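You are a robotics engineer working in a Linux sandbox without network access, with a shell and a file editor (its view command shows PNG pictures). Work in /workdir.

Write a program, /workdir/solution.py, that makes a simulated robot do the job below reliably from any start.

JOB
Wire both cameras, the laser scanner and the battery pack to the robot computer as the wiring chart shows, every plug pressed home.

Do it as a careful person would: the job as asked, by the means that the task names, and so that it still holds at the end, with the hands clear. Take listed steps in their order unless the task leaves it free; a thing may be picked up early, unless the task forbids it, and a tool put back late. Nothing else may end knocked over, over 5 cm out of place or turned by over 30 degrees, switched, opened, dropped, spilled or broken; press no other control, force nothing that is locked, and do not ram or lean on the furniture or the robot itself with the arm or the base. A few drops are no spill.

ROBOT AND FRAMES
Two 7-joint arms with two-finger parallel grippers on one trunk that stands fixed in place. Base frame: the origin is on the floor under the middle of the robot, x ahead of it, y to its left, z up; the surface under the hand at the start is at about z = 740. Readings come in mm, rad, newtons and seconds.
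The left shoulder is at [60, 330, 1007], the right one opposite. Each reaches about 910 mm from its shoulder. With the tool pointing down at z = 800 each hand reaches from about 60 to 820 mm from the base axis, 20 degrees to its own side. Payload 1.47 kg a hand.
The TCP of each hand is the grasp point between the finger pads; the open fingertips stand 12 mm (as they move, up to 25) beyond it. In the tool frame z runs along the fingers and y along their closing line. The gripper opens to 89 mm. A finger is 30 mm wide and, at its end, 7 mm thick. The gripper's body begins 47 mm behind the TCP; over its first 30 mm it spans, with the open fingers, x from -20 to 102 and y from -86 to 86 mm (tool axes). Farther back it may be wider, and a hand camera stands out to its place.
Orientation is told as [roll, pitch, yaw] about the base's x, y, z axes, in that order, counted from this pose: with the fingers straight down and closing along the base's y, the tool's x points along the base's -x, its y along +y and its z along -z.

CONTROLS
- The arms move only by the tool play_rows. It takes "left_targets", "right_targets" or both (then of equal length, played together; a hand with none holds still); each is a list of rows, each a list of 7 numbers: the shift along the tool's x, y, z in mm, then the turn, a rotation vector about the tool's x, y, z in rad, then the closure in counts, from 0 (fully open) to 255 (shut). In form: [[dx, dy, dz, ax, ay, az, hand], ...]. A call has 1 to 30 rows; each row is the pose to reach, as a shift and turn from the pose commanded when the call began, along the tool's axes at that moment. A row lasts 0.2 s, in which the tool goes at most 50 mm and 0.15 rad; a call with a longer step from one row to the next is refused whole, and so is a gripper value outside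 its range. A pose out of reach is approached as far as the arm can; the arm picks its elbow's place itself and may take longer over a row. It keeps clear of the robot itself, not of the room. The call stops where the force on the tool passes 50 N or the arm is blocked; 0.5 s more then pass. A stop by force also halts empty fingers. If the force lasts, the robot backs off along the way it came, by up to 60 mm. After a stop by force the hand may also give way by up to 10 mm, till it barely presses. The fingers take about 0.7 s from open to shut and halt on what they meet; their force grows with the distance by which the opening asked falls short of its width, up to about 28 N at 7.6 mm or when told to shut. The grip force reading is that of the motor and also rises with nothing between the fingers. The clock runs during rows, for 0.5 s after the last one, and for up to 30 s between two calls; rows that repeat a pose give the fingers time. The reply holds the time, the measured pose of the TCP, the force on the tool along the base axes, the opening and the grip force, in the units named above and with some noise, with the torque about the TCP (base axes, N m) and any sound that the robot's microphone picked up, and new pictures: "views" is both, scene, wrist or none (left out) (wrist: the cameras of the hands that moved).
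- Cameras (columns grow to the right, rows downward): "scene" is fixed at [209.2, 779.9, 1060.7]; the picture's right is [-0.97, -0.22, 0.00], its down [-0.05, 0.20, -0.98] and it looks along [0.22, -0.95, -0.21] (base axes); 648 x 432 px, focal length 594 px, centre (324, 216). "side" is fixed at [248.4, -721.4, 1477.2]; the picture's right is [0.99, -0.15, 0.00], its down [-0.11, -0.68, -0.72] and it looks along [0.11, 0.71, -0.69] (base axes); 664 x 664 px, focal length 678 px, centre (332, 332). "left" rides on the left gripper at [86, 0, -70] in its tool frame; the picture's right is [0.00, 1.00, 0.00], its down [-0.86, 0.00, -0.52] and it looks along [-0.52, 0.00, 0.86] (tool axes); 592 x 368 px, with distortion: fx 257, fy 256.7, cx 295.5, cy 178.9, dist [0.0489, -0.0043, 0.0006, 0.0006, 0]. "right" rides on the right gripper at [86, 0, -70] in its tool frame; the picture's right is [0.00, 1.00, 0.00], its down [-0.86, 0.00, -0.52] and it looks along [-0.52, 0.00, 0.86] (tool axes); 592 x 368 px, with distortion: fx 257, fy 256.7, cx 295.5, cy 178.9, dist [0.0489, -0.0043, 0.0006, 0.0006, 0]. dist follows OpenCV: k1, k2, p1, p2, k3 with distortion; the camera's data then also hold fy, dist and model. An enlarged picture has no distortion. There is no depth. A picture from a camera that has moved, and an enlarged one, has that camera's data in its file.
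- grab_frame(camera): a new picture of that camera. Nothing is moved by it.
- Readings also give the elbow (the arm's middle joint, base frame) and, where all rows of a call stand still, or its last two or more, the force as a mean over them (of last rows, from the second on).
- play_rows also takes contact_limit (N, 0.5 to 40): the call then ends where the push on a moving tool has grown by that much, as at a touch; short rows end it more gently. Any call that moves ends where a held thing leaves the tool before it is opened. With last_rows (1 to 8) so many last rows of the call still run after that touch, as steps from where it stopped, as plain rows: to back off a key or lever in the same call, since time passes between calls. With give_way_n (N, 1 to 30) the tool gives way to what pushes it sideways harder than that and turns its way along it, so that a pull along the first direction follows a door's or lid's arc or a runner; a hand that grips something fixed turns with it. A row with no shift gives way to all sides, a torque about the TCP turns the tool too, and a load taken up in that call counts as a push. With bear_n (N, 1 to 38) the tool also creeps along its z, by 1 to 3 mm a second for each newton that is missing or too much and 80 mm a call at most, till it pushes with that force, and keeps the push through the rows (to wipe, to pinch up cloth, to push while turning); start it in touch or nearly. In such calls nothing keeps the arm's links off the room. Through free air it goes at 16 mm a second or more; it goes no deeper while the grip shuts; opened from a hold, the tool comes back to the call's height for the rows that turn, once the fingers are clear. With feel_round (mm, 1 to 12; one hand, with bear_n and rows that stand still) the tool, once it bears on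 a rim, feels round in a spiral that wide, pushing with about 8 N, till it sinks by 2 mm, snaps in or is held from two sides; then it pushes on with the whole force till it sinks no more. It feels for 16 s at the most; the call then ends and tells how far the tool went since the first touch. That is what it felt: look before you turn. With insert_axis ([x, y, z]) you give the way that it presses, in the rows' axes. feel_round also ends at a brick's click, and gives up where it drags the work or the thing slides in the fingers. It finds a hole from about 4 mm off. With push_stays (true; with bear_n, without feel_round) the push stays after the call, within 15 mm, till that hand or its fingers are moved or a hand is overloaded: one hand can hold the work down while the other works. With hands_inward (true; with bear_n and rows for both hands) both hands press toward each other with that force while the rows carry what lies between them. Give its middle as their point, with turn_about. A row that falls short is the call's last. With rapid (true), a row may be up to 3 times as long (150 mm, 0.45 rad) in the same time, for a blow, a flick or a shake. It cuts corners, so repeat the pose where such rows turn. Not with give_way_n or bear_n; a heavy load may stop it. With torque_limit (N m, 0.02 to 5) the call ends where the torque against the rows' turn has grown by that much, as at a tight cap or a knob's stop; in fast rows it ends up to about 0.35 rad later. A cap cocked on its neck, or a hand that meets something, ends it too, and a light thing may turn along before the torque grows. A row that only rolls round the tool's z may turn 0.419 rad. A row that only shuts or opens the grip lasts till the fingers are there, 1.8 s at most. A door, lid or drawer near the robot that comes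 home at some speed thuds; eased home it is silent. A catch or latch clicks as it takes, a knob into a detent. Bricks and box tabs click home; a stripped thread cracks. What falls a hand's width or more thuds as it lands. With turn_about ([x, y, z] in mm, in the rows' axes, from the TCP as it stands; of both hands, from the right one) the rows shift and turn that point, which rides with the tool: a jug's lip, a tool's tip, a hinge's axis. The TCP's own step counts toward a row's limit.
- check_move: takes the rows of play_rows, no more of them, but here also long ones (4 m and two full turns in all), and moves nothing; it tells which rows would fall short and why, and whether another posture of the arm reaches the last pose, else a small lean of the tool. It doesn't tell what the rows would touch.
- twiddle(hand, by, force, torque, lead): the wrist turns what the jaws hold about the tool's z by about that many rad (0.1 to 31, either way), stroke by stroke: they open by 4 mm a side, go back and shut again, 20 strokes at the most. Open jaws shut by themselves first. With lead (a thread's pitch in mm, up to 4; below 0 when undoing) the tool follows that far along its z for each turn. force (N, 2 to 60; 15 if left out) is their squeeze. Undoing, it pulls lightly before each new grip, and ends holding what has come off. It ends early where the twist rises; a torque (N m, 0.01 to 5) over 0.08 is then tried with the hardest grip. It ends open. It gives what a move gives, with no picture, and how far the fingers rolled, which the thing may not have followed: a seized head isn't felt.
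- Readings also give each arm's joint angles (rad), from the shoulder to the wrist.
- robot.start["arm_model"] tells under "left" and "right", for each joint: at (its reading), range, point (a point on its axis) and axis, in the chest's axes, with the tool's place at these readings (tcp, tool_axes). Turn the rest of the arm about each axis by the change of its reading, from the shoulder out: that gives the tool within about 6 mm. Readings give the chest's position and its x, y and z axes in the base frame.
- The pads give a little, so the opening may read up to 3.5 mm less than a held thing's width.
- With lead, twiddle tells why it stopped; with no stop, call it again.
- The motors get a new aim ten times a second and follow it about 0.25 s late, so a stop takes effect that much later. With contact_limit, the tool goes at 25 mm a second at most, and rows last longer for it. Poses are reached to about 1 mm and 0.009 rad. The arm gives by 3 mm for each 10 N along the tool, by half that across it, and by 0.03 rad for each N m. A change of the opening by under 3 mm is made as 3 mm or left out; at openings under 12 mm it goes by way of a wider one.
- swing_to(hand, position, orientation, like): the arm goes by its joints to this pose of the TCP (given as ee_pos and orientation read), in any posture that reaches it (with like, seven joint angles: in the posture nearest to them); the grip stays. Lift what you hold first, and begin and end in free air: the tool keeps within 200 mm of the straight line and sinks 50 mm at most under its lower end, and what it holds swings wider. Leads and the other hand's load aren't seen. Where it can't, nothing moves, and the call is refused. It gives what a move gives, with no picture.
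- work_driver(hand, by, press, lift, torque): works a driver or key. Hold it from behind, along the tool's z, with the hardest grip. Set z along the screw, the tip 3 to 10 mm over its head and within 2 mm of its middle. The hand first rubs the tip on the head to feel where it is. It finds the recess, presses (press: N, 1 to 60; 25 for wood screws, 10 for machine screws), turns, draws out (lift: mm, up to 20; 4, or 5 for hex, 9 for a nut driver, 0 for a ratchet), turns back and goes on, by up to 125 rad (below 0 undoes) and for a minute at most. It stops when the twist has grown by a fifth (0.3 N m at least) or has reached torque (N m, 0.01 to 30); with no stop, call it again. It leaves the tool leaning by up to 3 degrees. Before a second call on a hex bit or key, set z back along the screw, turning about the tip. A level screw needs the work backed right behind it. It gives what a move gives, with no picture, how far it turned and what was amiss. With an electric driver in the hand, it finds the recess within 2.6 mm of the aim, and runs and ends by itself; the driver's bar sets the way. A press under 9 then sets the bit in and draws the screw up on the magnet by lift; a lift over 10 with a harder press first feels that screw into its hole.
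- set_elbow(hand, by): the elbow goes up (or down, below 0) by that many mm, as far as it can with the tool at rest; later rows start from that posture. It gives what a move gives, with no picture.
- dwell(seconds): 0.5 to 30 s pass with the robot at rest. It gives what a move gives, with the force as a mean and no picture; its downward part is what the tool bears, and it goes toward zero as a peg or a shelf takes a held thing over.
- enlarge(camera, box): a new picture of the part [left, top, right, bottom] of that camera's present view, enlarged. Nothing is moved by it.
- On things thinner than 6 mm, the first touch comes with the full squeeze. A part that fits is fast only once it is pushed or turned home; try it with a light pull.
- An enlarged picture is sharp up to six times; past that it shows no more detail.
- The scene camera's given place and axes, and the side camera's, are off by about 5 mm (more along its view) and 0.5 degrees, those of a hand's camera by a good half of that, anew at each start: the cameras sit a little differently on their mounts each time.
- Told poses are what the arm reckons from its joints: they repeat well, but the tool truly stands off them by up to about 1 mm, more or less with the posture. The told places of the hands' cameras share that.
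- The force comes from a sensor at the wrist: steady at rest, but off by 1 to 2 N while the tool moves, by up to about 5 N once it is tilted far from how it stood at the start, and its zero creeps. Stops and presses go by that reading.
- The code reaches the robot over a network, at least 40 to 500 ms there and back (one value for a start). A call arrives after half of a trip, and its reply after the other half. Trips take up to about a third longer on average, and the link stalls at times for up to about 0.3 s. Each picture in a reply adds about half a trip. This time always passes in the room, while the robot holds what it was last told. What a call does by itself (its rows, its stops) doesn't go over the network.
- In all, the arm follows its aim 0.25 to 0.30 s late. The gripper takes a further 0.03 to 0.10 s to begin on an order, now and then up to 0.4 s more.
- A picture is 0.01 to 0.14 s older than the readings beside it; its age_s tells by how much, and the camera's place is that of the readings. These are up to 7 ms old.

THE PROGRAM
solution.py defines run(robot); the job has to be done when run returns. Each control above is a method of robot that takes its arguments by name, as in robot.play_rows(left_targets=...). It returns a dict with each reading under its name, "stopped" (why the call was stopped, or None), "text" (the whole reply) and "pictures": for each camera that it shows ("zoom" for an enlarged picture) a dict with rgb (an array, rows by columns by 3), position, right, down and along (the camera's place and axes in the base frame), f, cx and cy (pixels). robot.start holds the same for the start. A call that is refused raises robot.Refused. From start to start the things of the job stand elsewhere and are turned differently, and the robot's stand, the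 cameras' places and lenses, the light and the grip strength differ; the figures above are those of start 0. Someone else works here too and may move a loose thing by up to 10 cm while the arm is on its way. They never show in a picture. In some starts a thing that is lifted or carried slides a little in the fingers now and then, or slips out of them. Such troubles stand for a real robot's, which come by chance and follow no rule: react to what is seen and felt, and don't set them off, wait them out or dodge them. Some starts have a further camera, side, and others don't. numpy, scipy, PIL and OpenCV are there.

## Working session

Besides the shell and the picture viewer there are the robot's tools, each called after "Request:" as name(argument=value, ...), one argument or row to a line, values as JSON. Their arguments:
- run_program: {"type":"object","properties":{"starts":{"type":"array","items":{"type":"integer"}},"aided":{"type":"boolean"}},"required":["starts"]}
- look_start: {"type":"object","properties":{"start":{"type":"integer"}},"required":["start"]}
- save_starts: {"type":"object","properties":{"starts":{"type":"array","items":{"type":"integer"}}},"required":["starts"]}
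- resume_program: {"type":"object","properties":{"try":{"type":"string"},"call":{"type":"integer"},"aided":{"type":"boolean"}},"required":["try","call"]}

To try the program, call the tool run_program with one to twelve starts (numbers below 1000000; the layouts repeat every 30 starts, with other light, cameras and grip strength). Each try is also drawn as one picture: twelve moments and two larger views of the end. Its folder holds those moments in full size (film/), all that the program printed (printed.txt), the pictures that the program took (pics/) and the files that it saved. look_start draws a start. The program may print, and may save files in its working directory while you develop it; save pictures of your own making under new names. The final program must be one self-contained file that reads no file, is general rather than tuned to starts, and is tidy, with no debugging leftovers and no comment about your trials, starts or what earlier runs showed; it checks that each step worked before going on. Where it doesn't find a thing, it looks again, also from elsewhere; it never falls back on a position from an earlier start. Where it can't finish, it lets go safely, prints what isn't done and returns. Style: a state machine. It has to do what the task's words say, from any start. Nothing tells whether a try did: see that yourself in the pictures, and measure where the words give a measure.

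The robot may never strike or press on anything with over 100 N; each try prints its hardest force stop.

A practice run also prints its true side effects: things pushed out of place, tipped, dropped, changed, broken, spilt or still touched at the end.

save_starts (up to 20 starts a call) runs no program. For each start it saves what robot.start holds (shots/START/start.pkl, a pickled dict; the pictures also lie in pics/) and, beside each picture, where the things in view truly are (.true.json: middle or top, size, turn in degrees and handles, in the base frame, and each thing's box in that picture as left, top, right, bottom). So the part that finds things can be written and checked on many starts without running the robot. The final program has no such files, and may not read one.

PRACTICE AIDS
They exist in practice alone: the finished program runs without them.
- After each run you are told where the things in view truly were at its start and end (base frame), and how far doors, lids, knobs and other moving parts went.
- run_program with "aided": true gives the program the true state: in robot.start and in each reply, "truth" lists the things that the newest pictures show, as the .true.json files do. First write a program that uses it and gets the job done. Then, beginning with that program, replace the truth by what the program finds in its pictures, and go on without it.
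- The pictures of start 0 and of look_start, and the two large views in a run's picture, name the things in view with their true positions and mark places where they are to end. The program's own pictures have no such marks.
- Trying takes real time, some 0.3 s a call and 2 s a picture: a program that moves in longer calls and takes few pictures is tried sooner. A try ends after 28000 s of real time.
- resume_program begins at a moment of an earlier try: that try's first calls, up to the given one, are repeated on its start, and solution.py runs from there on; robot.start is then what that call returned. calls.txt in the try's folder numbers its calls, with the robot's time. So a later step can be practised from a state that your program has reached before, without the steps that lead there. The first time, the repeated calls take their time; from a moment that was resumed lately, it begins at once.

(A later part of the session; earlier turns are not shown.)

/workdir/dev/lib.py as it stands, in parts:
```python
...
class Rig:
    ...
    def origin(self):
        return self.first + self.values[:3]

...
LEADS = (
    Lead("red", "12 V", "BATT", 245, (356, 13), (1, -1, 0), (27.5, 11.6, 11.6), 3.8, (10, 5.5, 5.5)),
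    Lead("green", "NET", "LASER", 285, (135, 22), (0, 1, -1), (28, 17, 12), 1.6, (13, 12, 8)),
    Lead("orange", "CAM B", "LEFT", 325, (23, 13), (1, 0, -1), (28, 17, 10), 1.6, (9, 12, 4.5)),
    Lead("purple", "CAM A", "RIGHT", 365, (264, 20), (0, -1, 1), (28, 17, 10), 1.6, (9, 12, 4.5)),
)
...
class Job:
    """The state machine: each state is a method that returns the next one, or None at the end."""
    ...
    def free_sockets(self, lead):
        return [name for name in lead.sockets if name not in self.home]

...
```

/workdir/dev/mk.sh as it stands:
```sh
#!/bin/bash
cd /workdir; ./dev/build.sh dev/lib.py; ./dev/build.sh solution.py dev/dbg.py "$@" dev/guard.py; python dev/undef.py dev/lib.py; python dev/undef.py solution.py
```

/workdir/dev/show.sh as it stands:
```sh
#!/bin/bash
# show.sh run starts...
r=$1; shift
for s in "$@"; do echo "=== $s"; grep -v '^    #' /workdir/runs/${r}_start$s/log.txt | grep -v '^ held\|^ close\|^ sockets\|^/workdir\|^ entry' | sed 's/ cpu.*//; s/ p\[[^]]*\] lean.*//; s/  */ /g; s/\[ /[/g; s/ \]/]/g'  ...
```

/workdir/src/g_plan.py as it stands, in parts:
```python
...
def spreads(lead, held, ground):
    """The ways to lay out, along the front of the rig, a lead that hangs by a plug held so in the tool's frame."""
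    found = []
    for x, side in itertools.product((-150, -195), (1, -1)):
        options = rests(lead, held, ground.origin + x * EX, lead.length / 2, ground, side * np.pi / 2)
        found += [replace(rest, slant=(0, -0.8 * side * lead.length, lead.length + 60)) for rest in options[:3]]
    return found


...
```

View /tmp/m2.jpg

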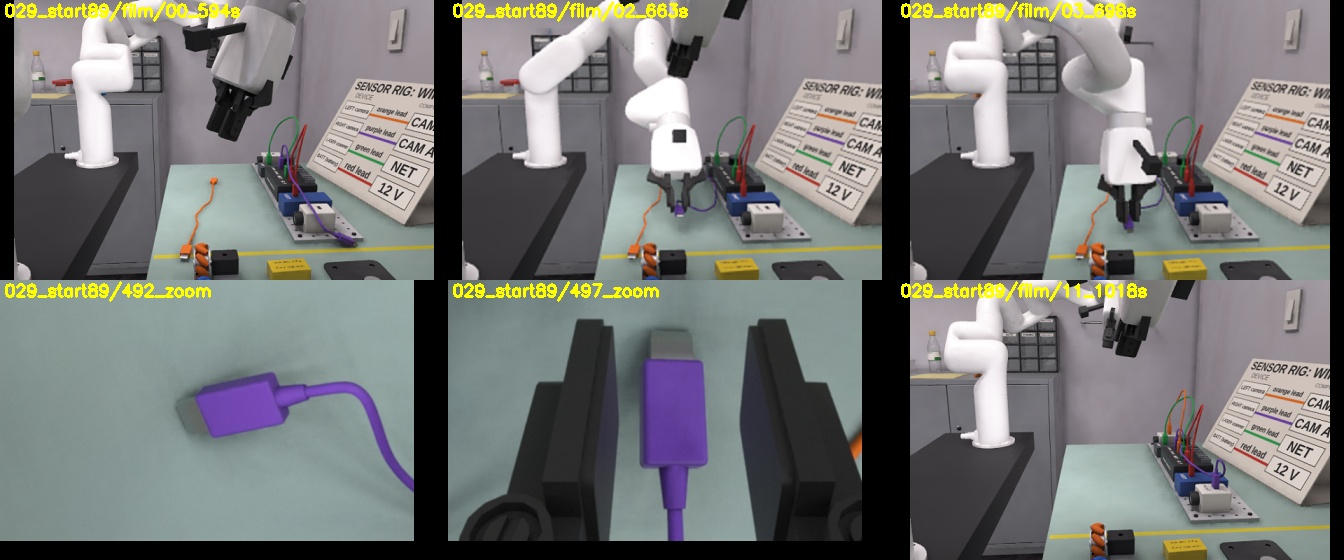

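```bash
cd /workdir && sed -i 's/itertools.product((-150, -195), (1, -1))/itertools.product((-170, -205), (1, -1))/' src/g_plan.py && cat > dev/z3.py <<'E'

BUDGET=(1500,3000)
_astray=Job.astray; _choose=Job.choose
def _forced(s): return not s.hoists[s.lead] and len(s.free_sockets(s.lead))==(2 if LEADS.index(s.lead)==int(s.rig.origin[0]+s.rig.origin[1]+20)//50%4 else 1)
Job.astray=lambda s: _forced(s) or _astray(s)
def choose(s):
    r=_choose(s)
    return s.search if s.lead and _forced(s) and s.hitches[s.lead]<3 else r
Job.choose=choose
E
./dev/mk.sh dev/z3.py
```

```text
unused []
unused methods []
long []
```

Request:
run_program(
  starts=[3,5,12,17,21],
  aided=true,
)

```text
start 3: the program ran to its end; ended at 1434 s after 840 calls; force stops 0; side effects: none; picture: runs/030_start3/film.png
truly, at the start (base frame, mm): green lead middle [367.0, -39.0, 743.0]; green plug middle [366.0, 128.0, 746.0], turned -1.0 degrees; green plug middle [380.0, -206.0, 746.0], turned 6.0 degrees; red lead middle [375.0, -134.0, 743.0]; red plug middle [376.0, 12.0, 746.0], turned 0.0 degrees; red plug middle [378.0, -280.0, 746.0], turned 4.0 degrees; orange lead middle [279.0, -166.0, 743.0]; orange plug middle [275.0, 18.0, 745.0], turned -9.0 degrees; orange plug middle [302.0, -349.0, 745.0], turned 0.0 degrees; purple lead middle [293.0, -69.0, 743.0]; purple plug middle [293.0, 136.0, 745.0], turned -1.0 degrees; purple plug middle [268.0, -269.0, 745.0], turned -20.0 degrees; drive unit middle [288.0, -432.0, 771.0], turned -90.0 degrees; battery middle [395.0, -430.0, 751.0], turned -86.0 degrees; wiring chart middle [703.0, -84.0, 873.0], turned -89.0 degrees; drive unit middle [288.0, -518.0, 771.0], turned -90.0 degrees
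truly, at the end (base frame, mm): green lead middle [498.0, -41.0, 856.0]; green plug middle [475.0, -95.0, 801.0], turned 90.0 degrees; green plug middle [461.0, 50.0, 791.0], turned -89.0 degrees; red lead middle [481.0, -151.0, 873.0]; red plug middle [475.0, -132.0, 802.0], turned -180.0 degrees; red plug middle [465.0, -206.0, 796.0], turned -90.0 degrees; orange lead middle [512.0, 14.0, 871.0]; orange plug middle [475.0, -60.0, 803.0], turned 90.0 degrees; orange plug middle [489.0, 127.0, 803.0], turned -90.0 degrees; purple lead middle [481.0, -168.0, 874.0]; purple plug middle [475.0, -24.0, 803.0], turned 92.0 degrees; purple plug middle [489.0, -283.0, 803.0], turned -91.0 degrees; drive unit middle [288.0, -432.0, 771.0], turned -90.0 degrees; battery middle [395.0, -430.0, 751.0], turned -86.0 degrees; drive unit middle [288.0, -518.0, 771.0], turned -90.0 degrees; motor board middle [395.0, -510.0, 751.0], turned -93.0 degrees
take: the green plug is not in the hand
release: the left hand ended 90 mm short (None)
All eight plugs are home.

start 5: the program ran to its end; ended at 1130 s after 807 calls; force stops 0; side effects: none; picture: runs/030_start5/film.png
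truly, at the start (base frame, mm): green lead middle [476.0, 90.0, 743.0]; green plug middle [471.0, 258.0, 746.0], turned 2.0 degrees; green plug middle [481.0, -77.0, 746.0], turned 2.0 degrees; red lead middle [511.0, 140.0, 743.0]; red plug middle [518.0, 285.0, 746.0], turned 1.0 degrees; red plug middle [507.0, -4.0, 746.0], turned 6.0 degrees; orange lead middle [500.0, -16.0, 743.0]; orange plug middle [492.0, 168.0, 746.0], turned 4.0 degrees; orange plug middle [513.0, -200.0, 745.0], turned 3.0 degrees; purple lead middle [388.0, 40.0, 743.0]; purple plug middle [385.0, 245.0, 745.0], turned 1.0 degrees; purple plug middle [391.0, -165.0, 745.0], turned 1.0 degrees; drive unit middle [438.0, -282.0, 771.0], turned -90.0 degrees; drive unit middle [438.0, -368.0, 771.0], turned -90.0 degrees; battery middle [545.0, -280.0, 751.0], turned -86.0 degrees; motor board middle [545.0, -360.0, 751.0], turned -93.0 degrees
truly, at the end (base frame, mm): green lead middle [611.0, 110.0, 871.0]; green plug middle [611.0, 201.0, 791.0], turned -90.0 degrees; green plug middle [625.0, 54.0, 801.0], turned 92.0 degrees; red lead middle [604.0, 9.0, 828.0]; red plug middle [614.0, -56.0, 796.0], turned 177.0 degrees; red plug middle [625.0, 18.0, 802.0], turned -24.0 degrees; orange lead middle [616.0, 175.0, 817.0]; orange plug middle [624.0, 90.0, 803.0], turned 91.0 degrees; orange plug middle [639.0, 277.0, 803.0], turned -91.0 degrees; purple lead middle [620.0, 9.0, 833.0]; purple plug middle [639.0, -133.0, 803.0], turned 91.0 degrees; purple plug middle [625.0, 126.0, 803.0], turned -90.0 degrees; drive unit middle [438.0, -282.0, 771.0], turned -90.0 degrees; battery middle [545.0, -280.0, 751.0], turned -86.0 degrees; motor board middle [545.0, -360.0, 751.0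], turned -93.0 degrees; top deck middle [655.0, -320.0, 748.0], turned -88.0 degrees
take: the fingers have too little of the red plug
All eight plugs are home.

start 12: the program ran to its end; ended at 1169 s after 870 calls; force stops 0; side effects: none; picture: runs/030_start12/film.png
truly, at the start (base frame, mm): green lead middle [336.0, 104.0, 743.0]; green plug middle [369.0, 268.0, 746.0], turned -14.0 degrees; green plug middle [311.0, -61.0, 746.0], turned -7.0 degrees; red lead middle [371.0, 55.0, 743.0]; red plug middle [367.0, 201.0, 746.0], turned 1.0 degrees; red plug middle [374.0, -90.0, 746.0], turned 1.0 degrees; orange lead middle [311.0, 168.0, 744.0]; orange plug middle [374.0, 342.0, 745.0], turned -17.0 degrees; orange plug middle [214.0, 13.0, 745.0], turned -44.0 degrees; purple lead middle [280.0, 110.0, 743.0]; purple plug middle [294.0, 314.0, 745.0], turned -4.0 degrees; purple plug middle [266.0, -95.0, 745.0], turned -9.0 degrees; drive unit middle [287.0, -232.0, 771.0], turned -90.0 degrees; battery middle [395.0, -230.0, 751.0], turned -86.0 degrees; drive unit middle [287.0, -318.0, 771.0], turned -90.0 degrees; motor board middle [395.0, -310.0, 751.0], turned -93.0 degrees
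truly, at the end (base frame, mm): green lead middle [507.0, 173.0, 837.0]; green plug middle [461.0, 250.0, 791.0], turned 90.0 degrees; green plug middle [475.0, 104.0, 801.0], turned -90.0 degrees; red lead middle [461.0, -4.0, 842.0]; red plug middle [475.0, 68.0, 802.0], turned 91.0 degrees; red plug middle [465.0, -6.0, 797.0], turned -122.0 degrees; orange lead middle [514.0, 232.0, 828.0]; orange plug middle [489.0, 327.0, 802.0], turned 91.0 degrees; orange plug middle [475.0, 140.0, 803.0], turned -90.0 degrees; purple lead middle [514.0, 63.0, 861.0]; purple plug middle [489.0, -83.0, 803.0], turned 90.0 degrees; purple plug middle [475.0, 176.0, 803.0], turned -89.0 degrees; drive unit middle [287.0, -232.0, 771.0], turned -90.0 degrees; battery middle [395.0, -230.0, 751.0], turned -86.0 degrees; drive unit middle [287.0, -318.0, 771.0], turned -90.0 degrees; motor board middle [395.0, -310.0, 751.0], turned -93.0 degrees
release: the right hand ended 110 mm short (None)
All eight plugs are home.

start 17: the program ran to its end; ended at 1492 s after 1022 calls; force stops 0; side effects: none; picture: runs/030_start17/film.png
truly, at the start (base frame, mm): green lead middle [439.0, 34.0, 744.0]; green plug middle [428.0, 201.0, 746.0], turned 3.0 degrees; green plug middle [450.0, -133.0, 746.0], turned 3.0 degrees; red lead middle [442.0, 166.0, 743.0]; red plug middle [470.0, 309.0, 746.0], turned -11.0 degrees; red plug middle [414.0, 23.0, 746.0], turned -10.0 degrees; orange lead middle [391.0, 138.0, 743.0]; orange plug middle [386.0, 323.0, 745.0], turned 1.0 degrees; orange plug middle [396.0, -48.0, 745.0], turned 1.0 degrees; purple lead middle [350.0, 146.0, 743.0]; purple plug middle [351.0, 352.0, 745.0], turned 0.0 degrees; purple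 plug middle [350.0, -59.0, 745.0], turned 0.0 degrees; drive unit middle [388.0, -232.0, 771.0], turned -90.0 degrees; battery middle [495.0, -230.0, 751.0], turned -86.0 degrees; drive unit middle [388.0, -318.0, 771.0], turned -90.0 degrees; motor board middle [495.0, -310.0, 751.0], turned -93.0 degrees
truly, at the end (base frame, mm): green lead middle [562.0, 193.0, 811.0]; green plug middle [575.0, 104.0, 801.0], turned 90.0 degrees; green plug middle [561.0, 250.0, 791.0], turned -90.0 degrees; red lead middle [582.0, 44.0, 830.0]; red plug middle [575.0, 68.0, 802.0], turned 87.0 degrees; red plug middle [565.0, -6.0, 796.0], turned 44.0 degrees; orange lead middle [588.0, 253.0, 883.0]; orange plug middle [588.0, 327.0, 803.0], turned 90.0 degrees; orange plug middle [575.0, 140.0, 803.0], turned -89.0 degrees; purple lead middle [590.0, 63.0, 881.0]; purple plug middle [574.0, 176.0, 803.0], turned -90.0 degrees; purple plug middle [589.0, -83.0, 803.0], turned 89.0 degrees; drive unit middle [388.0, -232.0, 771.0], turned -90.0 degrees; battery middle [495.0, -230.0, 751.0], turned -86.0 degrees; drive unit middle [388.0, -318.0, 771.0], turned -90.0 degrees; motor board middle [495.0, -310.0, 751.0], turned -93.0 degrees
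approach: the green plug is no longer where it was
approach: the purple plug is no longer where it was
approach: the purple plug is no longer where it was
fetch: the fingers did not shut on the orange lead
fetch: the fingers did not shut on the orange lead
All eight plugs are home.

start 21: the program ran to its end; ended at 1329 s after 999 calls; force stops 0; side effects: rig green a is still touched; rig green b is still touched; rig green lead is still touched; picture: runs/030_start21/film.png
truly, at the start (base frame, mm): green lead middle [328.0, 110.0, 743.0]; green plug middle [322.0, 277.0, 746.0], turned 0.0 degrees; green plug middle [338.0, -57.0, 746.0], turned 5.0 degrees; red lead middle [399.0, 67.0, 743.0]; red plug middle [389.0, 212.0, 746.0], turned 3.0 degrees; red plug middle [407.0, -79.0, 746.0], turned 4.0 degrees; orange lead middle [316.0, 1.0, 743.0]; orange plug middle [289.0, 185.0, 745.0], turned 8.0 degrees; orange plug middle [342.0, -183.0, 745.0], turned 8.0 degrees; purple lead middle [261.0, -12.0, 743.0]; purple plug middle [228.0, 191.0, 745.0], turned 9.0 degrees; purple plug middle [294.0, -215.0, 745.0], turned 9.0 degrees; battery middle [395.0, -280.0, 751.0], turned -86.0 degrees; drive unit middle [288.0, -282.0, 771.0], turned -90.0 degrees; top deck middle [505.0, -320.0, 748.0], turned -88.0 degrees; wiring chart middle [754.0, 8.0, 873.0], turned -89.0 degrees
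truly, at the end (base frame, mm): green lead middle [106.0, 94.0, 745.0]; green plug middle [172.0, 162.0, 692.0], turned 8.0 degrees; green plug middle [120.0, -39.0, 748.0], turned -139.0 degrees; red lead middle [466.0, -50.0, 834.0]; red plug middle [465.0, -56.0, 796.0], turned 6.0 degrees; red plug middle [475.0, 18.0, 802.0], turned -1.0 degrees; orange lead middle [465.0, 159.0, 831.0]; orange plug middle [474.0, 90.0, 803.0], turned 90.0 degrees; orange plug middle [489.0, 277.0, 803.0], turned -92.0 degrees; purple lead middle [481.0, -20.0, 837.0]; purple plug middle [489.0, -133.0, 803.0], turned 90.0 degrees; purple plug middle [475.0, 126.0, 803.0], turned -92.0 degrees; drive unit middle [288.0, -282.0, 771.0], turned -90.0 degrees; battery middle [395.0, -280.0, 751.0], turned -86.0 degrees; drive unit middle [288.0, -368.0, 771.0], turned -90.0 degrees; motor board middle [395.0, -360.0, 751.0], turned -93.0 degrees
take: the fingers met something over the green plug
take: the fingers met something over the green plug
take: the fingers met something over the green plug
take: the fingers met something over the green plug
take: the fingers met something over the green plug
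take: the red plug is not seen in the hand
take: the fingers have too little of the red plug
fetch: the fingers did not shut on the green lead
fetch: the fingers did not shut on the green lead
search: the green lead cannot be taken anywhere
Not done: no plug is home in LASER, NET
```

```bash
cd /workdir && ls && wc -l src/*.py && dev/show.sh 030 21 | tail -80 | cut -c1-220
```

```text
dev
pics
runs
shots
solution.py
src
start0
   19 src/a_head.py
  114 src/b_geom.py
  132 src/c_arm.py
   49 src/d_hand.py
  158 src/e_rig.py
  370 src/f_plug.py
  416 src/g_plan.py
  124 src/h_hands.py
  624 src/j_job.py
 2006 total
 plug orange p[-133.3 -252.6 746.1] d[13 -99 1] roll0 [0.92, 0.94] d124
 plug orange p[-185.1 113.8 745.5] d[-22 98 0] roll-0 [0.96, 0.97] d126
#558 TASK orange CAM B right y-253 plan6.6 grasp0.1 (-1, 72)
 press 1 SNAP at [-0.6 -0.3 2.8] 1.8@4 2.1@6 3.3@8 3.7@10 4.5@13 4.9@15 9.0@14 9.0@17 end [0.3 0.5] [0.9 0.]
 plug orange p[-197.2 144.3 745.6] d[-100 1 0] roll-0 [0.89, 0.89] d131
#600 TASK orange LEFT left y144 plan24.1 grasp2.5 (1, 35)
 plug orange p[-197. 144.2 745.5] d[-100 1 1] roll1 [0.67, 0.63] d133
 standing orange [-0.8 -0.3 0.1] [0.69, 0.82] d135
#617 TASK orange CAM B left y18 plan4.4 grasp0.9 (1, 45)
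#617 DONE search
#629 DONE hoist
#633 DONE lay_down
 plug orange p[-170. -158.4 750.8] d[-11 -93 -36] roll-4 [0.65, 0.77] d139
 plug orange p[-220.5 72.8 746.5] d[80 59 -10] roll-0 [0.75, 0.81] d141
#644 TASK orange CAM B right y73 plan10.1 grasp2.0 (1, 35)
 press 1 MISS at [-0. 0.9 2.4] 1.1@3 1.2@6 1.1@9 1.1@13 end [-0.4 0.3] [0.1 0.9]
 press 2 MISS at [0.7 0.5 2.3] 1.1@3 1.1@8 1.1@10 end [0.4 0.5] [0. 1.1]
 press 3 press at [-0.7 0.6 2.6] 1.5@2 2.9@5 3.4@7 3.5@10 3.5@15 3.5@18 3.7@21 4.0@22 end [-2.1 0.] [-0.4 -0.1]
 press 3 SNAP at [-2. 0. -3.7] 3.7@10 3.7@15 4.5@16 4.6@19 9.7@16 9.8@18 end [-0.9 0.2] [-3.5 -3.9]
 plug orange p[-114. -158.3 749.5] d[-41 91 -1] roll150 [0.89, 0.94] d147
#705 TASK orange LEFT right y-158 plan20.5 grasp4.1 (1, 63)
 press 1 SNAP at [-0.5 0.3 2.5] 2.5@3 3.4@5 3.7@6 4.3@9 5.5@10 6.3@12 6.5@14 10.7@12 10.6@15 10.9@17 end [0.4 -0.1] [-0. -1.6]
 plug purple p[-247. 119.2 745.3] d[-15 99 2] roll1 [0.48, 0.72] d152
 plug purple p[-180.6 -285.7 746.] d[17 -99 2] roll5 [0.5, 0.53] d154
#748 TASK purple RIGHT right y-286 plan17.3 grasp2.9 (1, 45)
 plug purple p[-246.5 119.2 744.8] d[-15 99 0] roll0 [0.42, 0.49] d156
 plug purple p[-179.3 -284.7 746.6] d[16 -99 0] roll0 [0.34, 0.22] d158
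#764 TASK purple CAM A right y-285 plan6.4 grasp0.1 (-1, 72)
#764 DONE search
#777 DONE hoist
#783 DONE lay_down
 plug purple p[-216.6 177.4 747.] d[-37 92 -12] roll4 [0.37, 0.67] d162
 plug purple p[-225.8 -185.6 745.2] d[-72 -70 0] roll-1 [0.74, 0.53] d164
#794 TASK purple CAM A right y177 plan2.5 grasp0.0 (-1, 72)
 press 1 SNAP at [0.1 -0.5 3.1] 1.7@3 2.8@5 3.2@8 4.3@8 5.0@12 5.4@14 9.7@13 9.7@16 9.8@19 end [-0. 0.2] [-0.8 -1.3]
 plug purple p[-187.2 -166. 745.] d[-91 -42 0] roll-1 [0.66, 0.6] d169
#832 TASK purple RIGHT left y-166 plan16.5 grasp0.1 (-1, 72)
 press 1 SNAP at [0.1 -0.5 2.8] 1.5@4 2.1@6 2.6@9 3.8@10 4.4@12 4.9@15 8.9@12 9.0@17 end [-0.2 0.] [-0. 0.7]
 noplug green [181. 119. 746.5] ['d174', 'd175']
 noplug green [177. 189. 746.5] ['d176', 'd177']
 noplug green [167. 161. 746.5] ['d178', 'd179']
#878 TASK green NONE
 noplug green [171. 167. 746.5] ['d180', 'd181']
#892 TASK green NONE
#892 TASK green NONE
#892 TASK green None right y93 plan3.8 grasp2.2 ()
#892 DONE search
!! fetch: the fingers did not shut on the green lead
 noplug green [181. 103. 746.5] ['d182', 'd183']
 noplug green [179. 191. 746.5] ['d184', 'd185']
 noplug green [183. 131. 746.5] ['d186', 'd187']
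#913 TASK green NONE
 noplug green [175. 161. 746.5] ['d188', 'd189']
#927 TASK green NONE
#927 TASK green NONE
#927 TASK green None right y86 plan4.6 grasp3.1 ()
#927 DONE search
!! fetch: the fingers did not shut on the green lead
 noplug green [181. 113. 746.5] ['d190', 'd191']
 noplug green [179. 189. 746.5] ['d192', 'd193']
 noplug green [167. 161. 746.5] ['d194', 'd195']
#948 TASK green NONE
 noplug green [175. 169. 746.5] ['d196', 'd197']
#962 TASK green NONE
#962 TASK green NONE
#962 TASK green NONE
!! search: the green lead cannot be taken anywhere
 standing red [-0.4 0.7 -0.5] [0.51, 0.58] d198
 standing orange [-1.7 0.7 -0.2] [0.61, 0.73] d200
 standing orange [-0.5 -0.3 -0.8] [0.53, 0.85] d202
 standing purple [-0.5 -0. -0.6] [0.66, 0.63] d204
 standing red [-0. 0.2 0.] [0.46, 0.53] d206
 standing red [-0.3 0.3 -0.] [0.91, 0.34] d208
 standing orange [-1.5 0.1 0.4] [0.65, 0.57] d210
 standing orange [-0.1 -0.6 -0.6] [0.62, 0.52] d212
 standing purple [-0.7 1.9 0.6] [0.83, 0.52] d214
 standing purple [-0.2 -0.3 -0.4] [0.81, 0.57] d216
INSPECT home ['12 V', 'BATT', 'CAM A', 'CAM B', 'LEFT', 'RIGHT']
!! Not done: no plug is home in LASER, NET
real 2162
```

```bash
cd /workdir && cat src/j_job.py
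```

```text
# ---------------------------------------------------------------- the job

HITCHES_PER_LEAD = 14
PRESSES_PER_LEAD = 9
HOISTS_PER_LEAD = 2
MOST_STATES = 2500
CORD_GAP = 8.8
PAST_RIM = 3.3  # a tip that has sunk this far has found the hole
AT_LATCH = 5.7  # a plug no higher than this above its seat is well in the hole
SEATING_PUSH = 16.5
SEAT_TOLERANCE = 1.5

# Where the tip is set down to find the hole: toward the hand and across, from where the hole is seen.
PECKS = ((0, 0), (1.2, 0), (-1.2, 0), (0, 1.1), (0, -1.1),
         (0, 0), (2.4, 0), (-2.4, 0), (-1.2, -1.1), (1.2, 1.1),
         (-1.2, 1.1), (1.2, -1.1), (-3.6, 0), (3.6, 0), (0, -2.2), (0, 2.2))


@dataclass
class Task:
    """One plug on its way into one socket; without a socket, a lead on its way to a better place."""
    lead: Lead
    socket: str
    plug: Pose
    hand: str
    plans: list
    leash: tuple            # a place, and how far from it the tool may go
    standing: bool = False  # whether the plug's tip is in the socket already
    outward: bool = False   # whether the lead is to be drawn out of the rig by it instead
    grasp: Grasp = None
    held: Pose = None       # the plug in the tool's frame
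    entry: Entry = None
    hole: np.ndarray = None
    pecks: int = 0
    jams: int = 0

    def cost(self):
        """How awkward it is; the grasp itself counts twice."""
        return self.plans[0].cost + self.plans[0].option.cost


class Job:
    """The state machine: each state is a method that returns the next one, or None at the end."""

    def __init__(self, robot):
        self.hands = Hands(robot)
        self.rig = self.lead = self.task = None
        self.views, self.plugs = [], {}  # the latest look over the bench, and the leads' loose plugs in it
        self.home, self.inspected, self.pinched = set(), False, []
        self.hitches, self.tries, self.presses, self.hoists, self.doubted = (Counter() for _ in range(5))

    def run(self):
        state = self.locate
        for _ in range(MOST_STATES):
            try:
                state = state()
            except Hitch as hitch:
                print(f"{state.__name__}: {hitch}")
                self.hitches[self.lead] += 1
                stuck = self.hitches[self.lead] > HITCHES_PER_LEAD + 3
                state = None if stuck or not self.rig else self.recover
            if state is None:
                break
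        if self.task:
            self.let_go()
        missing = [name for name in SOCKETS if name not in self.home]
        print("Not done: no plug is home in " + ", ".join(missing) if missing else "All eight plugs are home.")

    # ---- looking

    def view(self, hand, points, margin):
        view = View(self.hands.enlarge(hand, points, margin), self.rig.mount_error(hand))
        tool = self.hands.pose(hand)
        view.covers = [hull(view, tool.apply(box))[1] for box in finger_boxes(self.hands.gap(hand))]
        return view

    def both_views(self, points, margin):
        return [self.view(hand, points, margin) for hand in HANDS]

    def bench_views(self):
        return self.both_views(self.rig.origin + [[x, y, BENCH] for x in (-300, 60) for y in (-300, 290)], 0)

    def sight_sockets(self, hand, names, margin, reach):
        """Look at sockets, to know better where they are; returns the places of those seen."""
        picture = self.hands.enlarge(hand, [self.rig.socket(name) for name in names], margin)
        return self.rig.learn_sockets(picture, hand, [name for name in names if name not in self.home], reach)

    def standing_plug(self, lead, name, views):
        """The pose of the lead's plug if it stands in the named socket, else None."""
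        socket = self.rig.socket(name)
        if not fills(views, lead, socket):
            return None
        return find_standing(self.both_views(socket + 20 * EZ, 36), lead, socket)

    def seat_misses(self):
        """How far from their seats the plugs that snapped home are seen to stand, and which sockets look filled.

        A height that all the plugs share is put down to the cameras.
        """
        views, offsets, filled = self.bench_views(), {}, set()
        for lead in LEADS:
            for name in self.home.intersection(lead.sockets):
                socket, plug = self.rig.socket(name), self.standing_plug(lead, name, views)
                if plug:
                    offsets[name] = plug.p - seated(lead, socket).p
                if fills(views, lead, socket):
                    filled.add(name)
        level = np.median([0, 0] + [z for _, _, z in offsets.values()])
        return {name: np.hypot(max(z - level, 0), 0.35 * np.hypot(x, y)) for name, (x, y, z) in offsets.items()}, filled

    def loose_plugs(self, lead, views):
        """The poses of the lead's plugs that are not home, each with the socket that it stands in, if any."""
        found = [(self.standing_plug(lead, name, views), name) for name in self.free_sockets(lead)]
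        found = [(plug, name) for plug, name in found if plug]
        known = [seated(lead, socket).p for socket in self.anchors(lead)] + [plug.p for plug, _ in found]
        for spot in thick_spots(views, lead, self.rig.origin, known):
            if len(known) < 2 and all(np.linalg.norm(spot - place) > 20 for place in known):
                plug = find_plug(self.both_views(spot, 45), lead, spot)
                if plug and all(np.linalg.norm(plug.p - place) > 9 for place in known):
                    found.append((plug, None))
                    known.append(plug.p)
        return found

    def uppermost(self, leads):
        """Those of the leads over which the fewest others lie, from close looks at where they meet."""
        under = Counter()
        for patch in meetings(self.views, leads, self.rig.origin):
            for view in self.both_views(patch, 14):
                under.update(pair for pair in itertools.permutations(leads, 2) if lies_under(view, *pair, patch[0]))
        covers = {lead: sum(under[lead, other] > under[other, lead] for other in leads) for lead in leads}
        return [lead for lead in leads if covers[lead] == min(covers.values())]

    def measure_hold(self):
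        """See how the plug sits in the fingers."""
        task, hands = self.task, self.hands
        self.check_grip()
        view = self.view(task.hand, (hands.pose(task.hand) * task.held).apply([[-24, 0, 0], task.lead.nose]), 8)
        tool = hands.pose(task.hand)
        pose, shares = fit_held(view, task.lead, tool * task.held, tool, hands.gap(task.hand))
        if shares[0] < 0.3:
            raise Hitch(f"the {task.lead.name} plug is not seen in the hand")
        task.held = tool.inverse() * pose

    def check_grip(self):
        if self.hands.gap(self.task.hand) < 8:
            raise Hitch(f"the {self.lead.name} plug is not in the hand")

    def check_hold(self):
        self.measure_hold()
        if pad_touch(self.lead, self.task.held)[0] < 14:
            raise Hitch(f"the fingers have too little of the {self.lead.name} plug")

    # ---- planning

    def free_sockets(self, lead):
        return [name for name in lead.sockets if name not in self.home]

    def anchors(self, lead):
        return [self.rig.socket(name) for name in lead.sockets if name in self.home]

    def anchor(self):
        """The place in front of which this lead's loose plug lies best."""
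        return (self.anchors(self.lead) or [self.rig.socket(self.lead.port)])[0]

    def leash(self, cord=np.inf):
        """A place, and how far from it the tool may go with this lead's plug or with so much of its cord."""
        for anchor in self.anchors(self.lead):
            return anchor + 38 * EZ, min(cord, 0.8 * self.lead.length) + 30
        return self.rig.origin, np.inf

    def ground(self, views=(), apart_from=None):
        """The height map, with the plugs that are home, and the other loose leads as the views show them."""
        ground = Ground(self.rig.origin if self.rig else WORK_MIDDLE, self.home - {apart_from})
        for view in views:
            ground.add_cords(view, [lead for lead in LEADS if lead is not self.lead and self.free_sockets(lead)])
        return ground

    def plan_task(self):
        """The next of this lead's loose plugs and how to take it; None if there is no way."""
        lead, plugs, ground = self.lead, self.plugs[self.lead], self.ground(self.views)
        pairs = [(0, plug, name, True) for plug, name in plugs if name]
        if not pairs:
            pairs = [(trailing_cost(lead, plug, [other for other, _ in plugs if other is not plug], name, self.rig),
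                      plug, name, False) for plug, _ in plugs for name in self.free_sockets(lead)]
        best, task = np.inf, None
        for cost, plug, name, standing in sorted(pairs, key=lambda pair: pair[0]):
            likely = laid_flat(lead, plug) or plug
            options = grasps(lead, likely, ground) if cost + 4 < best else []
            options = fit_for(lead, likely, options, self.rig.socket(name), ground)
            for hand in HANDS:
                planner = Planner(self.hands, hand, ground)
                varied = [replace(g, cost=g.cost + 3 * self.tries[name, hand, g.style[0]]) for g in options]
                plans = planner.plans(varied) if standing else planner.grasp_plans(varied, self.leash())
                if plans and cost + plans[0].cost < best:
                    best, task = cost + plans[0].cost, Task(lead, name, plug, hand, plans, self.leash(), standing)
        return task

    def plan_fetch(self, views):
        """A spot, not tried before, by which to take this lead to a better place; None if there is no way."""
        lead, anchor, ground = self.lead, self.anchor(), self.ground(self.views)
        if any(name for _, name in self.plugs[lead]):
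            return None
        plugs = [unrolled(lead, laid_flat(lead, plug) or plug) for plug, _ in self.plugs[lead]]
        spots = [(plug.shifted(-back * plug.R[:, 0]), radius, natural_reach(lead) - back)
                 for plug in plugs for back, radius in ((0, lead.half[2]), (18, THICK))]
        spots += [(spot, CORD_RADIUS, np.clip(np.linalg.norm(spot.p - anchor), 110, natural_reach(lead)))
                  for spot in cord_spots(views, lead, self.rig.origin, anchor)
                  if np.linalg.norm(spot.p - anchor) > 70 and all(np.linalg.norm(spot.p - p.p) > 30 for p in plugs)]
        tasks = []
        for spot, radius, reach in spots:
            fresh = all(np.linalg.norm(spot.p - tried) > 9 for tried in self.pinched)
            if fresh and all(task.cost() > 24 for task in tasks):
                options = pinches(lead, spot, radius, anchor, reach, ground)
                leash = self.leash(max(np.linalg.norm(spot.p - anchor), reach) + 20 if radius < THICK else np.inf)
                found = {hand: Planner(self.hands, hand, ground).grasp_plans(options, leash) for hand in HANDS}
                tasks += [Task(lead, None, spot, hand, plans, leash) for hand, plans in found.items() if plans]
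        return min(tasks, key=Task.cost, default=None)

    def plan_hoist(self):
        """How to take a plug of this lead, home or not, to draw the whole lead out by it; None if there is no way."""
        lead, tasks = self.lead, []
        ends = [(self.standing_plug(lead, name, self.views) or seated(lead, self.rig.socket(name)), name)
                for name in self.home.intersection(lead.sockets)]
        for plug, name in ends or self.plugs[lead]:
            ground = self.ground(self.views, apart_from=name)
            options = [Hoist(**vars(grasp)) for grasp in grasps(lead, laid_flat(lead, plug) or plug, ground)[:12]]
            found = {hand: Planner(self.hands, hand, ground).plans(options) for hand in HANDS}
            tasks += [Task(lead, name or lead.port, plug, hand, plans, (plug.p, np.inf), outward=True)
                      for hand, plans in found.items() if plans]
        return min(tasks, key=Task.cost, default=None)

    def astray(self):
        """Whether a loose plug of this lead is not seen in front of the rig, so that its cord may be caught there."""
        in_front = [plug for plug, name in self.plugs[self.lead] if name or plug.p[0] < self.rig.origin[0] - 20]
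        return len(in_front) < len(self.free_sockets(self.lead))

    def burden(self):
        """How awkward the planned task is, the more so the more often it has been tried."""
        return self.task.cost() + 12 * sum(self.tries.values()) if self.task else np.inf

    def too_awkward(self):
        """Whether the lead had better be laid out anew before a plug of it is taken."""
        return self.burden() > 29 + 4 * self.hitches[self.lead]

    # ---- moving

    def follow(self, hand, plans):
        """Swing the arm by the first of the plans that the robot accepts; returns that plan's option."""
        if not plans:
            raise Hitch(f"the {hand} arm finds no way")
        plan = next((plan for plan in plans[:4] if self.hands.swing(hand, plan.postures[0])), None)
        for joints in plan.postures[1:] if plan else plans[0].postures:
            if not self.hands.swing(hand, joints):
                self.hands.trace(hand, joints)
        return (plan or plans[0]).option

    def go(self, hand, options, leash=None):
        """Swing the arm to the first place of the option that it reaches best."""
        return self.follow(hand, Planner(self.hands, hand, self.ground()).plans(options, leash, 2 * WORST_TOLL))

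    def watch(self, *hands):
        for hand in hands:
            stand = watch_stand(self.rig.origin, hand)
            if np.linalg.norm(self.hands.pose(hand).p - stand.tool.p) > 25:
                self.go(hand, [stand])

    def look_aside(self):
        for hand in HANDS:
            self.go(hand, search_stands(self.rig.origin, hand))

    def aim(self, height):
        """The tool's pose that holds the plug so far above its seat."""
        task = self.task
        return seated(task.lead, task.hole + height * EZ, task.entry.heading) * task.held.inverse()

    def next_peck(self):
        """The offset from the hole at which to try next."""
        task, away = self.task, self.task.entry.away()
        task.pecks += 1
        if task.pecks > len(PECKS):
            raise Hitch(f"the {task.lead.name} plug does not go into {task.socket}")
        return np.array(PECKS[task.pecks - 1]) @ [away, np.cross(EZ, away)]

    def height(self):
        """How far the plug in the hand stands above its seat."""
        task = self.task
        return (self.hands.pose(task.hand) * task.held).p[2] - seated(task.lead, task.hole).p[2]

    def in_hole(self):
        task = self.task
        off = (self.hands.pose(task.hand) * task.held).apply(task.lead.nose) - task.hole
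        return np.hypot(*off[:2]) < 6 and self.height() < AT_LATCH

    def pushes(self):
        """Push down step by step; yields the force against the push till there is a snap, then seats the plug firmly.

        The hand gives way to the side and to a twist, either of which would jam the plug.
< truncated lines 299-328 >
...ate(self):
        """Find the rig; if the first pictures do not show it, look from other places."""
        origin = find_rig(self.hands.lenses.values())
        for shift in ([0, 0, 0], [-60, 70, 0], [60, -70, 0]):
            if origin is None:
                for hand in HANDS:
                    self.go(hand, [watch_stand(WORK_MIDDLE + shift, hand, 100)])
                pictures = [self.hands.enlarge(hand, WORK_MIDDLE + BENCH * EZ, 220) for hand in HANDS]
                origin = find_rig([View(picture) for picture in pictures])
        if origin is None:
            raise Hitch("the rig is not in sight")
        self.rig = Rig(origin)
        return self.calibrate

    def calibrate(self):
        """Look at the sockets and at the fingertips, which tells how the cameras really sit."""
        hands, rig = self.hands, self.rig
        for hand in HANDS:
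            hands.open_to(hand, SHOW_GAP)
            self.watch(hand)
        for hand in HANDS:
            self.sight_sockets(hand, SOCKETS, 30, 15)
        for hand in HANDS:
            self.go(hand, [Stand(looking(rig.origin + [x, SIDE[hand] * y, 960], rig.origin + [-70, 0, BENCH], -EX))
                           for x in (-110, -70) for y in (-30, 20, 70)])
            for _ in range(4):
                picture = hands.enlarge(hand, hands.pose(hand).apply(SHOWN_CORNERS), 12)
                if rig.learn_fingers(picture, hand, hands.pose(hand), SHOWN_CORNERS):
                    break
                hands.move(hand, hands.pose(hand).shifted([-12, 9 * SIDE[hand], 0]))
            self.sight_sockets(hand, [lead.port for lead in LEADS], 20, 9)
            self.watch(hand)
        return self.choose

    def choose(self):
        """Look over the bench and settle on the next plug: a lead begun comes first, then one on top."""
        self.lead = self.task = None
        loose = [lead for lead in LEADS if self.free_sockets(lead)
                 and self.hitches[lead] < HITCHES_PER_LEAD and self.presses[lead] < PRESSES_PER_LEAD]
        if "pop" in self.hands.sounds or not (loose or self.inspected):
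            return self.inspect
        if not loose:
            return None
        self.views, self.inspected = self.bench_views(), False
        ranks = {lead: (2 * self.hitches[lead] // HITCHES_PER_LEAD, not self.presses[lead]) for lead in loose}
        leads = self.uppermost([lead for lead in loose if ranks[lead] == min(ranks.values())])
        tasks = []
        for self.lead in leads:
            if all(task.cost() > 14 for task in tasks):
                self.plugs[self.lead] = self.loose_plugs(self.lead, self.views)
                tasks += filter(None, [self.plan_task()])
        self.task = min(tasks, key=Task.cost, default=None)
        self.lead = self.task.lead if self.task else leads[0]
        return self.search if self.too_awkward() or self.hitches[self.lead] and self.astray() else self.approach

    def inspect(self):
        """See that the plugs which snapped home are home still; where in doubt, also from elsewhere.

        After a pop, one of them is not.  One that has been pressed anew is judged less strictly.
        """
        misses, filled = self.seat_misses()
        if any(misses.get(name, np.inf) > 0.8 * SEAT_TOLERANCE for name in self.home):
            self.look_aside()
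            more, more_filled = self.seat_misses()
            self.watch(*HANDS)
            misses |= {name: (miss + misses.get(name, miss)) / 2 for name, miss in more.items()}
            filled |= more_filled
        doubts = {name: misses.get(name, 0.9 * SEAT_TOLERANCE if name in filled else np.inf) - 0.7 * self.doubted[name]
                  for name in self.home}
        limit = min(max(doubts.values(), default=0), SEAT_TOLERANCE) if "pop" in self.hands.sounds else SEAT_TOLERANCE
        self.doubted.update(name for name, doubt in doubts.items() if limit <= doubt < 2 * SEAT_TOLERANCE)
        self.home = {name for name, doubt in doubts.items() if doubt < limit}
        self.hands.sounds.discard("pop")
        self.inspected = True
        return self.choose

    def search(self):
        """Look at a lead from other places; if it has gone astray or is hard to take, plan to lay it out better."""
        lead = self.lead
        self.look_aside()
        views = self.bench_views()
        self.plugs[lead] = max(self.loose_plugs(lead, views), self.plugs[lead], key=len)
        self.watch(*HANDS)
        self.hitches[lead] += 1
        may_hoist = self.hoists[lead] < HOISTS_PER_LEAD
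        self.task = self.plan_hoist() if may_hoist and (self.astray() or self.hitches[lead] > 5) else None
        if not self.task:
            self.task = self.plan_task()
            fetch = self.too_awkward() and self.plan_fetch(views + self.views)
            self.task = fetch if fetch and fetch.cost() < self.burden() else self.task
        if not self.task:
            raise Hitch(f"the {lead.name} lead cannot be taken anywhere")
        return self.approach if self.task.socket else self.fetch

    def fetch(self):
        """Pinch a lead that lies badly and lift it."""
        task, hands = self.task, self.hands
        self.pinched.append(task.plug.p)
        task.grasp = grasp = self.follow(task.hand, task.plans)
        hands.open_to(task.hand, grasp.gap)
        hands.move(task.hand, grasp.tool.shifted(32 * grasp.back), grasp.tool.shifted(12 * grasp.back))
        hands.slide(task.hand, grasp.tool, stride=3, contact_limit=5)
        hands.shut(task.hand)
        if hands.gap(task.hand) < 1.5:
            raise Hitch(f"the fingers did not shut on the {task.lead.name} lead")
        hands.slide(task.hand, Pose(grasp.path()[3], grasp.tool.R), stride=12, contact_limit=7)
        return self.lay_down

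    def approach(self):
        """Bring the hand close over the plug and look at it once more."""
        task, hands = self.task, self.hands
        lead, hand = task.lead, task.hand
        hands.open_to(hand, task.plans[0].option.gap)
        planned = self.follow(hand, task.plans)
        self.tries[task.socket, hand, planned.style[0]] += 1
        hands.move(hand, Pose(planned.path()[1], planned.tool.R))
        close = self.view(hand, task.plug.p, 36)
        plug, shares = fit_near(close, lead, task.plug)
        if shares[0] < 0.6:
            raise Hitch(f"the {lead.name} plug is no longer where it was")

        def change(grasp):
            return angle_between(grasp.tool.R, planned.tool.R)

        ground = self.ground([close], apart_from=task.socket)
        options = [g for g in grasps(lead, plug, ground) if change(g) < 0.5 and g.cost < planned.cost + 7]
        if not options:
            raise Hitch(f"there is no room to take the {lead.name} plug from here")
        task.plug, task.grasp = plug, min(options, key=lambda grasp: grasp.cost + (change(grasp) / 0.1) ** 2)
        return self.take

    def take(self):
        """Lower the fingers round the plug, shut them and lift it, unless it stands in its socket."""
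        task, hands = self.task, self.hands
        lead, hand, grasp = task.lead, task.hand, task.grasp
        hands.sounds.discard("snap")
        hands.move(hand, grasp.tool.shifted(28 * grasp.back), grasp.tool.shifted(14 * grasp.back))
        if hands.slide(hand, grasp.tool, stride=3, contact_limit=6) > 3.5:
            raise Hitch(f"the fingers met something over the {lead.name} plug")
        task.held, task.hole = squared(lead, hands.pose(hand).inverse() * task.plug), self.rig.socket(task.socket)
        hands.shut(hand)
        self.check_grip()
        if task.outward:
            return self.hoist
        if task.standing:
            task.entry = Entry(np.arctan2(task.plug.R[0, 1], -task.plug.R[1, 1]), hands.pose(hand), 0)
            return self.press if task.plug.R[2, 0] < -0.99 else self.back_out
        hands.move(hand, grasp.tool.shifted(10 * EZ), Pose(grasp.path()[3], grasp.tool.R), stride=16)
        self.check_hold()
        return self.carry

    def carry(self):
        """Turn the plug nose down, bring it over its socket and look at that."""
        task = self.task
        self.lift_from_socket()
        task.entry = self.go(task.hand, entries(task.lead, task.held, task.hole, self.ground()), task.leash)
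        self.hands.move(task.hand, self.aim(45))
        seen = self.sight_sockets(task.hand, [task.socket], 18, 4)
        task.hole = np.array([*seen.get(task.socket, task.hole)[:2], self.rig.socket(task.socket)[2]])
        return self.align

    def align(self):
        """Bring the plug near its socket and see how it sits in the hand now."""
        task, hands = self.task, self.hands
        hands.move(task.hand, self.aim(task.lead.depth + 16))
        self.check_hold()
        if angle_between(self.aim(0).R, hands.pose(task.hand).R) > 0.45:
            self.next_peck()
            return self.carry
        hands.move(task.hand, self.aim(task.lead.depth + 10), stride=5)
        return self.probe

    def probe(self):
        """Set the plug's tip just over the next place where the hole may be."""
        task = self.task
        self.hands.move(task.hand, self.aim(task.lead.depth + 2.5).shifted(self.next_peck()), stride=4)
        return self.press

    def press(self):
        """Push the plug down till it snaps home, stands on the rim, jams or slips in the fingers.

        A jammed plug is eased and pressed again while the fingers have room to follow it.
        """
        task, hands = self.task, self.hands
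        heights, on_rim = [], task.lead.depth - PAST_RIM
        for force in self.pushes():
            self.check_grip()
            heights.append(self.height())
            stalled = heights[-1] > AT_LATCH and force > 10 + 2 * (heights[0] - heights[-1])
            if stalled and heights[-1] > on_rim:
                return self.back_out
            if stalled or force > 22 + 2 * min(task.jams, 2) or heights[-1] < 2:
                break
        if "snap" in hands.sounds:
            self.home.add(task.socket)
            return self.release
        hands.slide(task.hand, hands.pose(task.hand))
        self.measure_hold()
        task.jams += 1
        room = lowest_corner(hands.pose(task.hand))[2] - task.hole[2]
        if "snap" in hands.sounds or task.jams % 3 and 2 < self.height() < min(on_rim, room):
            return self.press
        return self.push_home if self.in_hole() else self.back_out

    def push_home(self):
        """Push a stiff plug home with the fingertips on the back of its body, either side of the cord."""
        task, hands = self.task, self.hands
        tool = hands.pose(task.hand)
        plug = tool * task.held
        hands.open_to(task.hand, hands.gap(task.hand) + 5)
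        hands.move(task.hand, tool.shifted(plug.p + (task.lead.half[0] + 3) * EZ - lowest_corner(tool)), stride=7)
        hands.open_to(task.hand, CORD_GAP)
        task.held = hands.pose(task.hand).inverse() * plug.shifted(3 * EZ)
        firm = any(force > 34 or self.height() < -3 for force in self.pushes())
        if "snap" in hands.sounds or firm and abs(self.height()) < 2.5:
            self.home.add(task.socket)
        return self.release

    def back_out(self):
        """Lift a plug that stands on the rim or askew; now and then it is lined up anew."""
        task, hands = self.task, self.hands
        rise = max(task.lead.depth + 2.5 - self.height(), 2.5)
        heard_before = set(hands.sounds)
        hands.move(task.hand, hands.pose(task.hand).shifted(rise * EZ), stride=5)
        hands.sounds = heard_before
        return self.align if task.pecks % 5 == 0 or rise > 5.5 else self.probe

    def release(self):
        """Let go of the plug in its socket and draw the hand away."""
        task, hands = self.task, self.hands
        gap = span(task.lead, task.held.R, EY) + 5
        task.held, task.entry.tool = None, hands.pose(task.hand)
        self.presses[task.lead] += 1
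        self.tries.clear()
        hands.slide(task.hand, task.entry.tool)
        hands.open_to(task.hand, gap)
        aside, above = (Pose(place, task.entry.tool.R) for place in task.entry.path()[3:])
        hands.move(task.hand, aside, above, stride=14)
        if task.socket not in self.home:
            raise Hitch(f"the {task.lead.name} plug did not snap home in {task.socket}")
        self.watch(task.hand)
        return self.choose

    def hoist(self):
        """Lift a plug, out of its socket if need be, till the whole lead hangs free; at a snag, try to one side."""
        task, hands = self.task, self.hands
        tool = hands.pose(task.hand)
        out, away, *_, top = (Pose(place, tool.R) for place in hoisting(tool))
        self.home.discard(task.socket)
        self.hoists[task.lead] += 1
        self.hitches[task.lead], self.pinched = 0, []
        hands.slide(task.hand, out, stride=3)
        hands.sounds.discard("pop")
        hands.slide(task.hand, away, stride=12, contact_limit=12)
        for aside in (0, 90, -90):
            if hands.slide(task.hand, top.shifted(aside * EY), contact_limit=10) < 40:
                break
            hands.slide(task.hand, hands.pose(task.hand).shifted(-30 * EZ))
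        self.measure_hold()
        task.socket, task.grasp.onward = None, spreads(task.lead, task.held, self.ground(self.views))
        return self.lay_down

    def lay_down(self):
        """Put what is in the hand on the bench where it is easy to take; failing that, back where it was."""
        task, hands = self.task, self.hands
        held, options, task.held = task.held, task.grasp.onward, None
        self.tries.clear()
        self.lift_from_socket()
        if task.socket:
            options = rests(task.lead, held, self.anchor(), natural_reach(task.lead), self.ground(self.views))
        rest = self.go(task.hand, [*options, Rest(task.grasp.tool.shifted(2 * EZ), 60)], task.leash)
        hands.move(task.hand, rest.tool.shifted(25 * EZ))
        hands.slide(task.hand, rest.tool, stride=5, contact_limit=5)
        return self.withdraw

    def recover(self):
        """After a hitch: leave a plug that is in its socket there, and lay down one that is not."""
        task = self.task
        if not (task and task.held and self.hands.gap(task.hand) > 8):
            return self.withdraw
        return self.release if task.entry and self.in_hole() else self.lay_down

    def withdraw(self):
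        """Let go, lift the hands clear and go back to look over the bench."""
        if self.task:
            self.let_go()
        for hand in HANDS:
            pose = self.hands.pose(hand)
            if pose.p[2] < TRAVEL_LEVEL + 60:
                back = pose.shifted(10 * EZ - (110 if pose.R[0, 2] > 0.6 else 30) * pose.R[:, 2])
                self.hands.slide(hand, back, back.shifted(max(TRAVEL_LEVEL + 30 - back.p[2], 20) * EZ))
            self.watch(hand)
        return self.choose


def run(robot):
    Job(robot).run()
```

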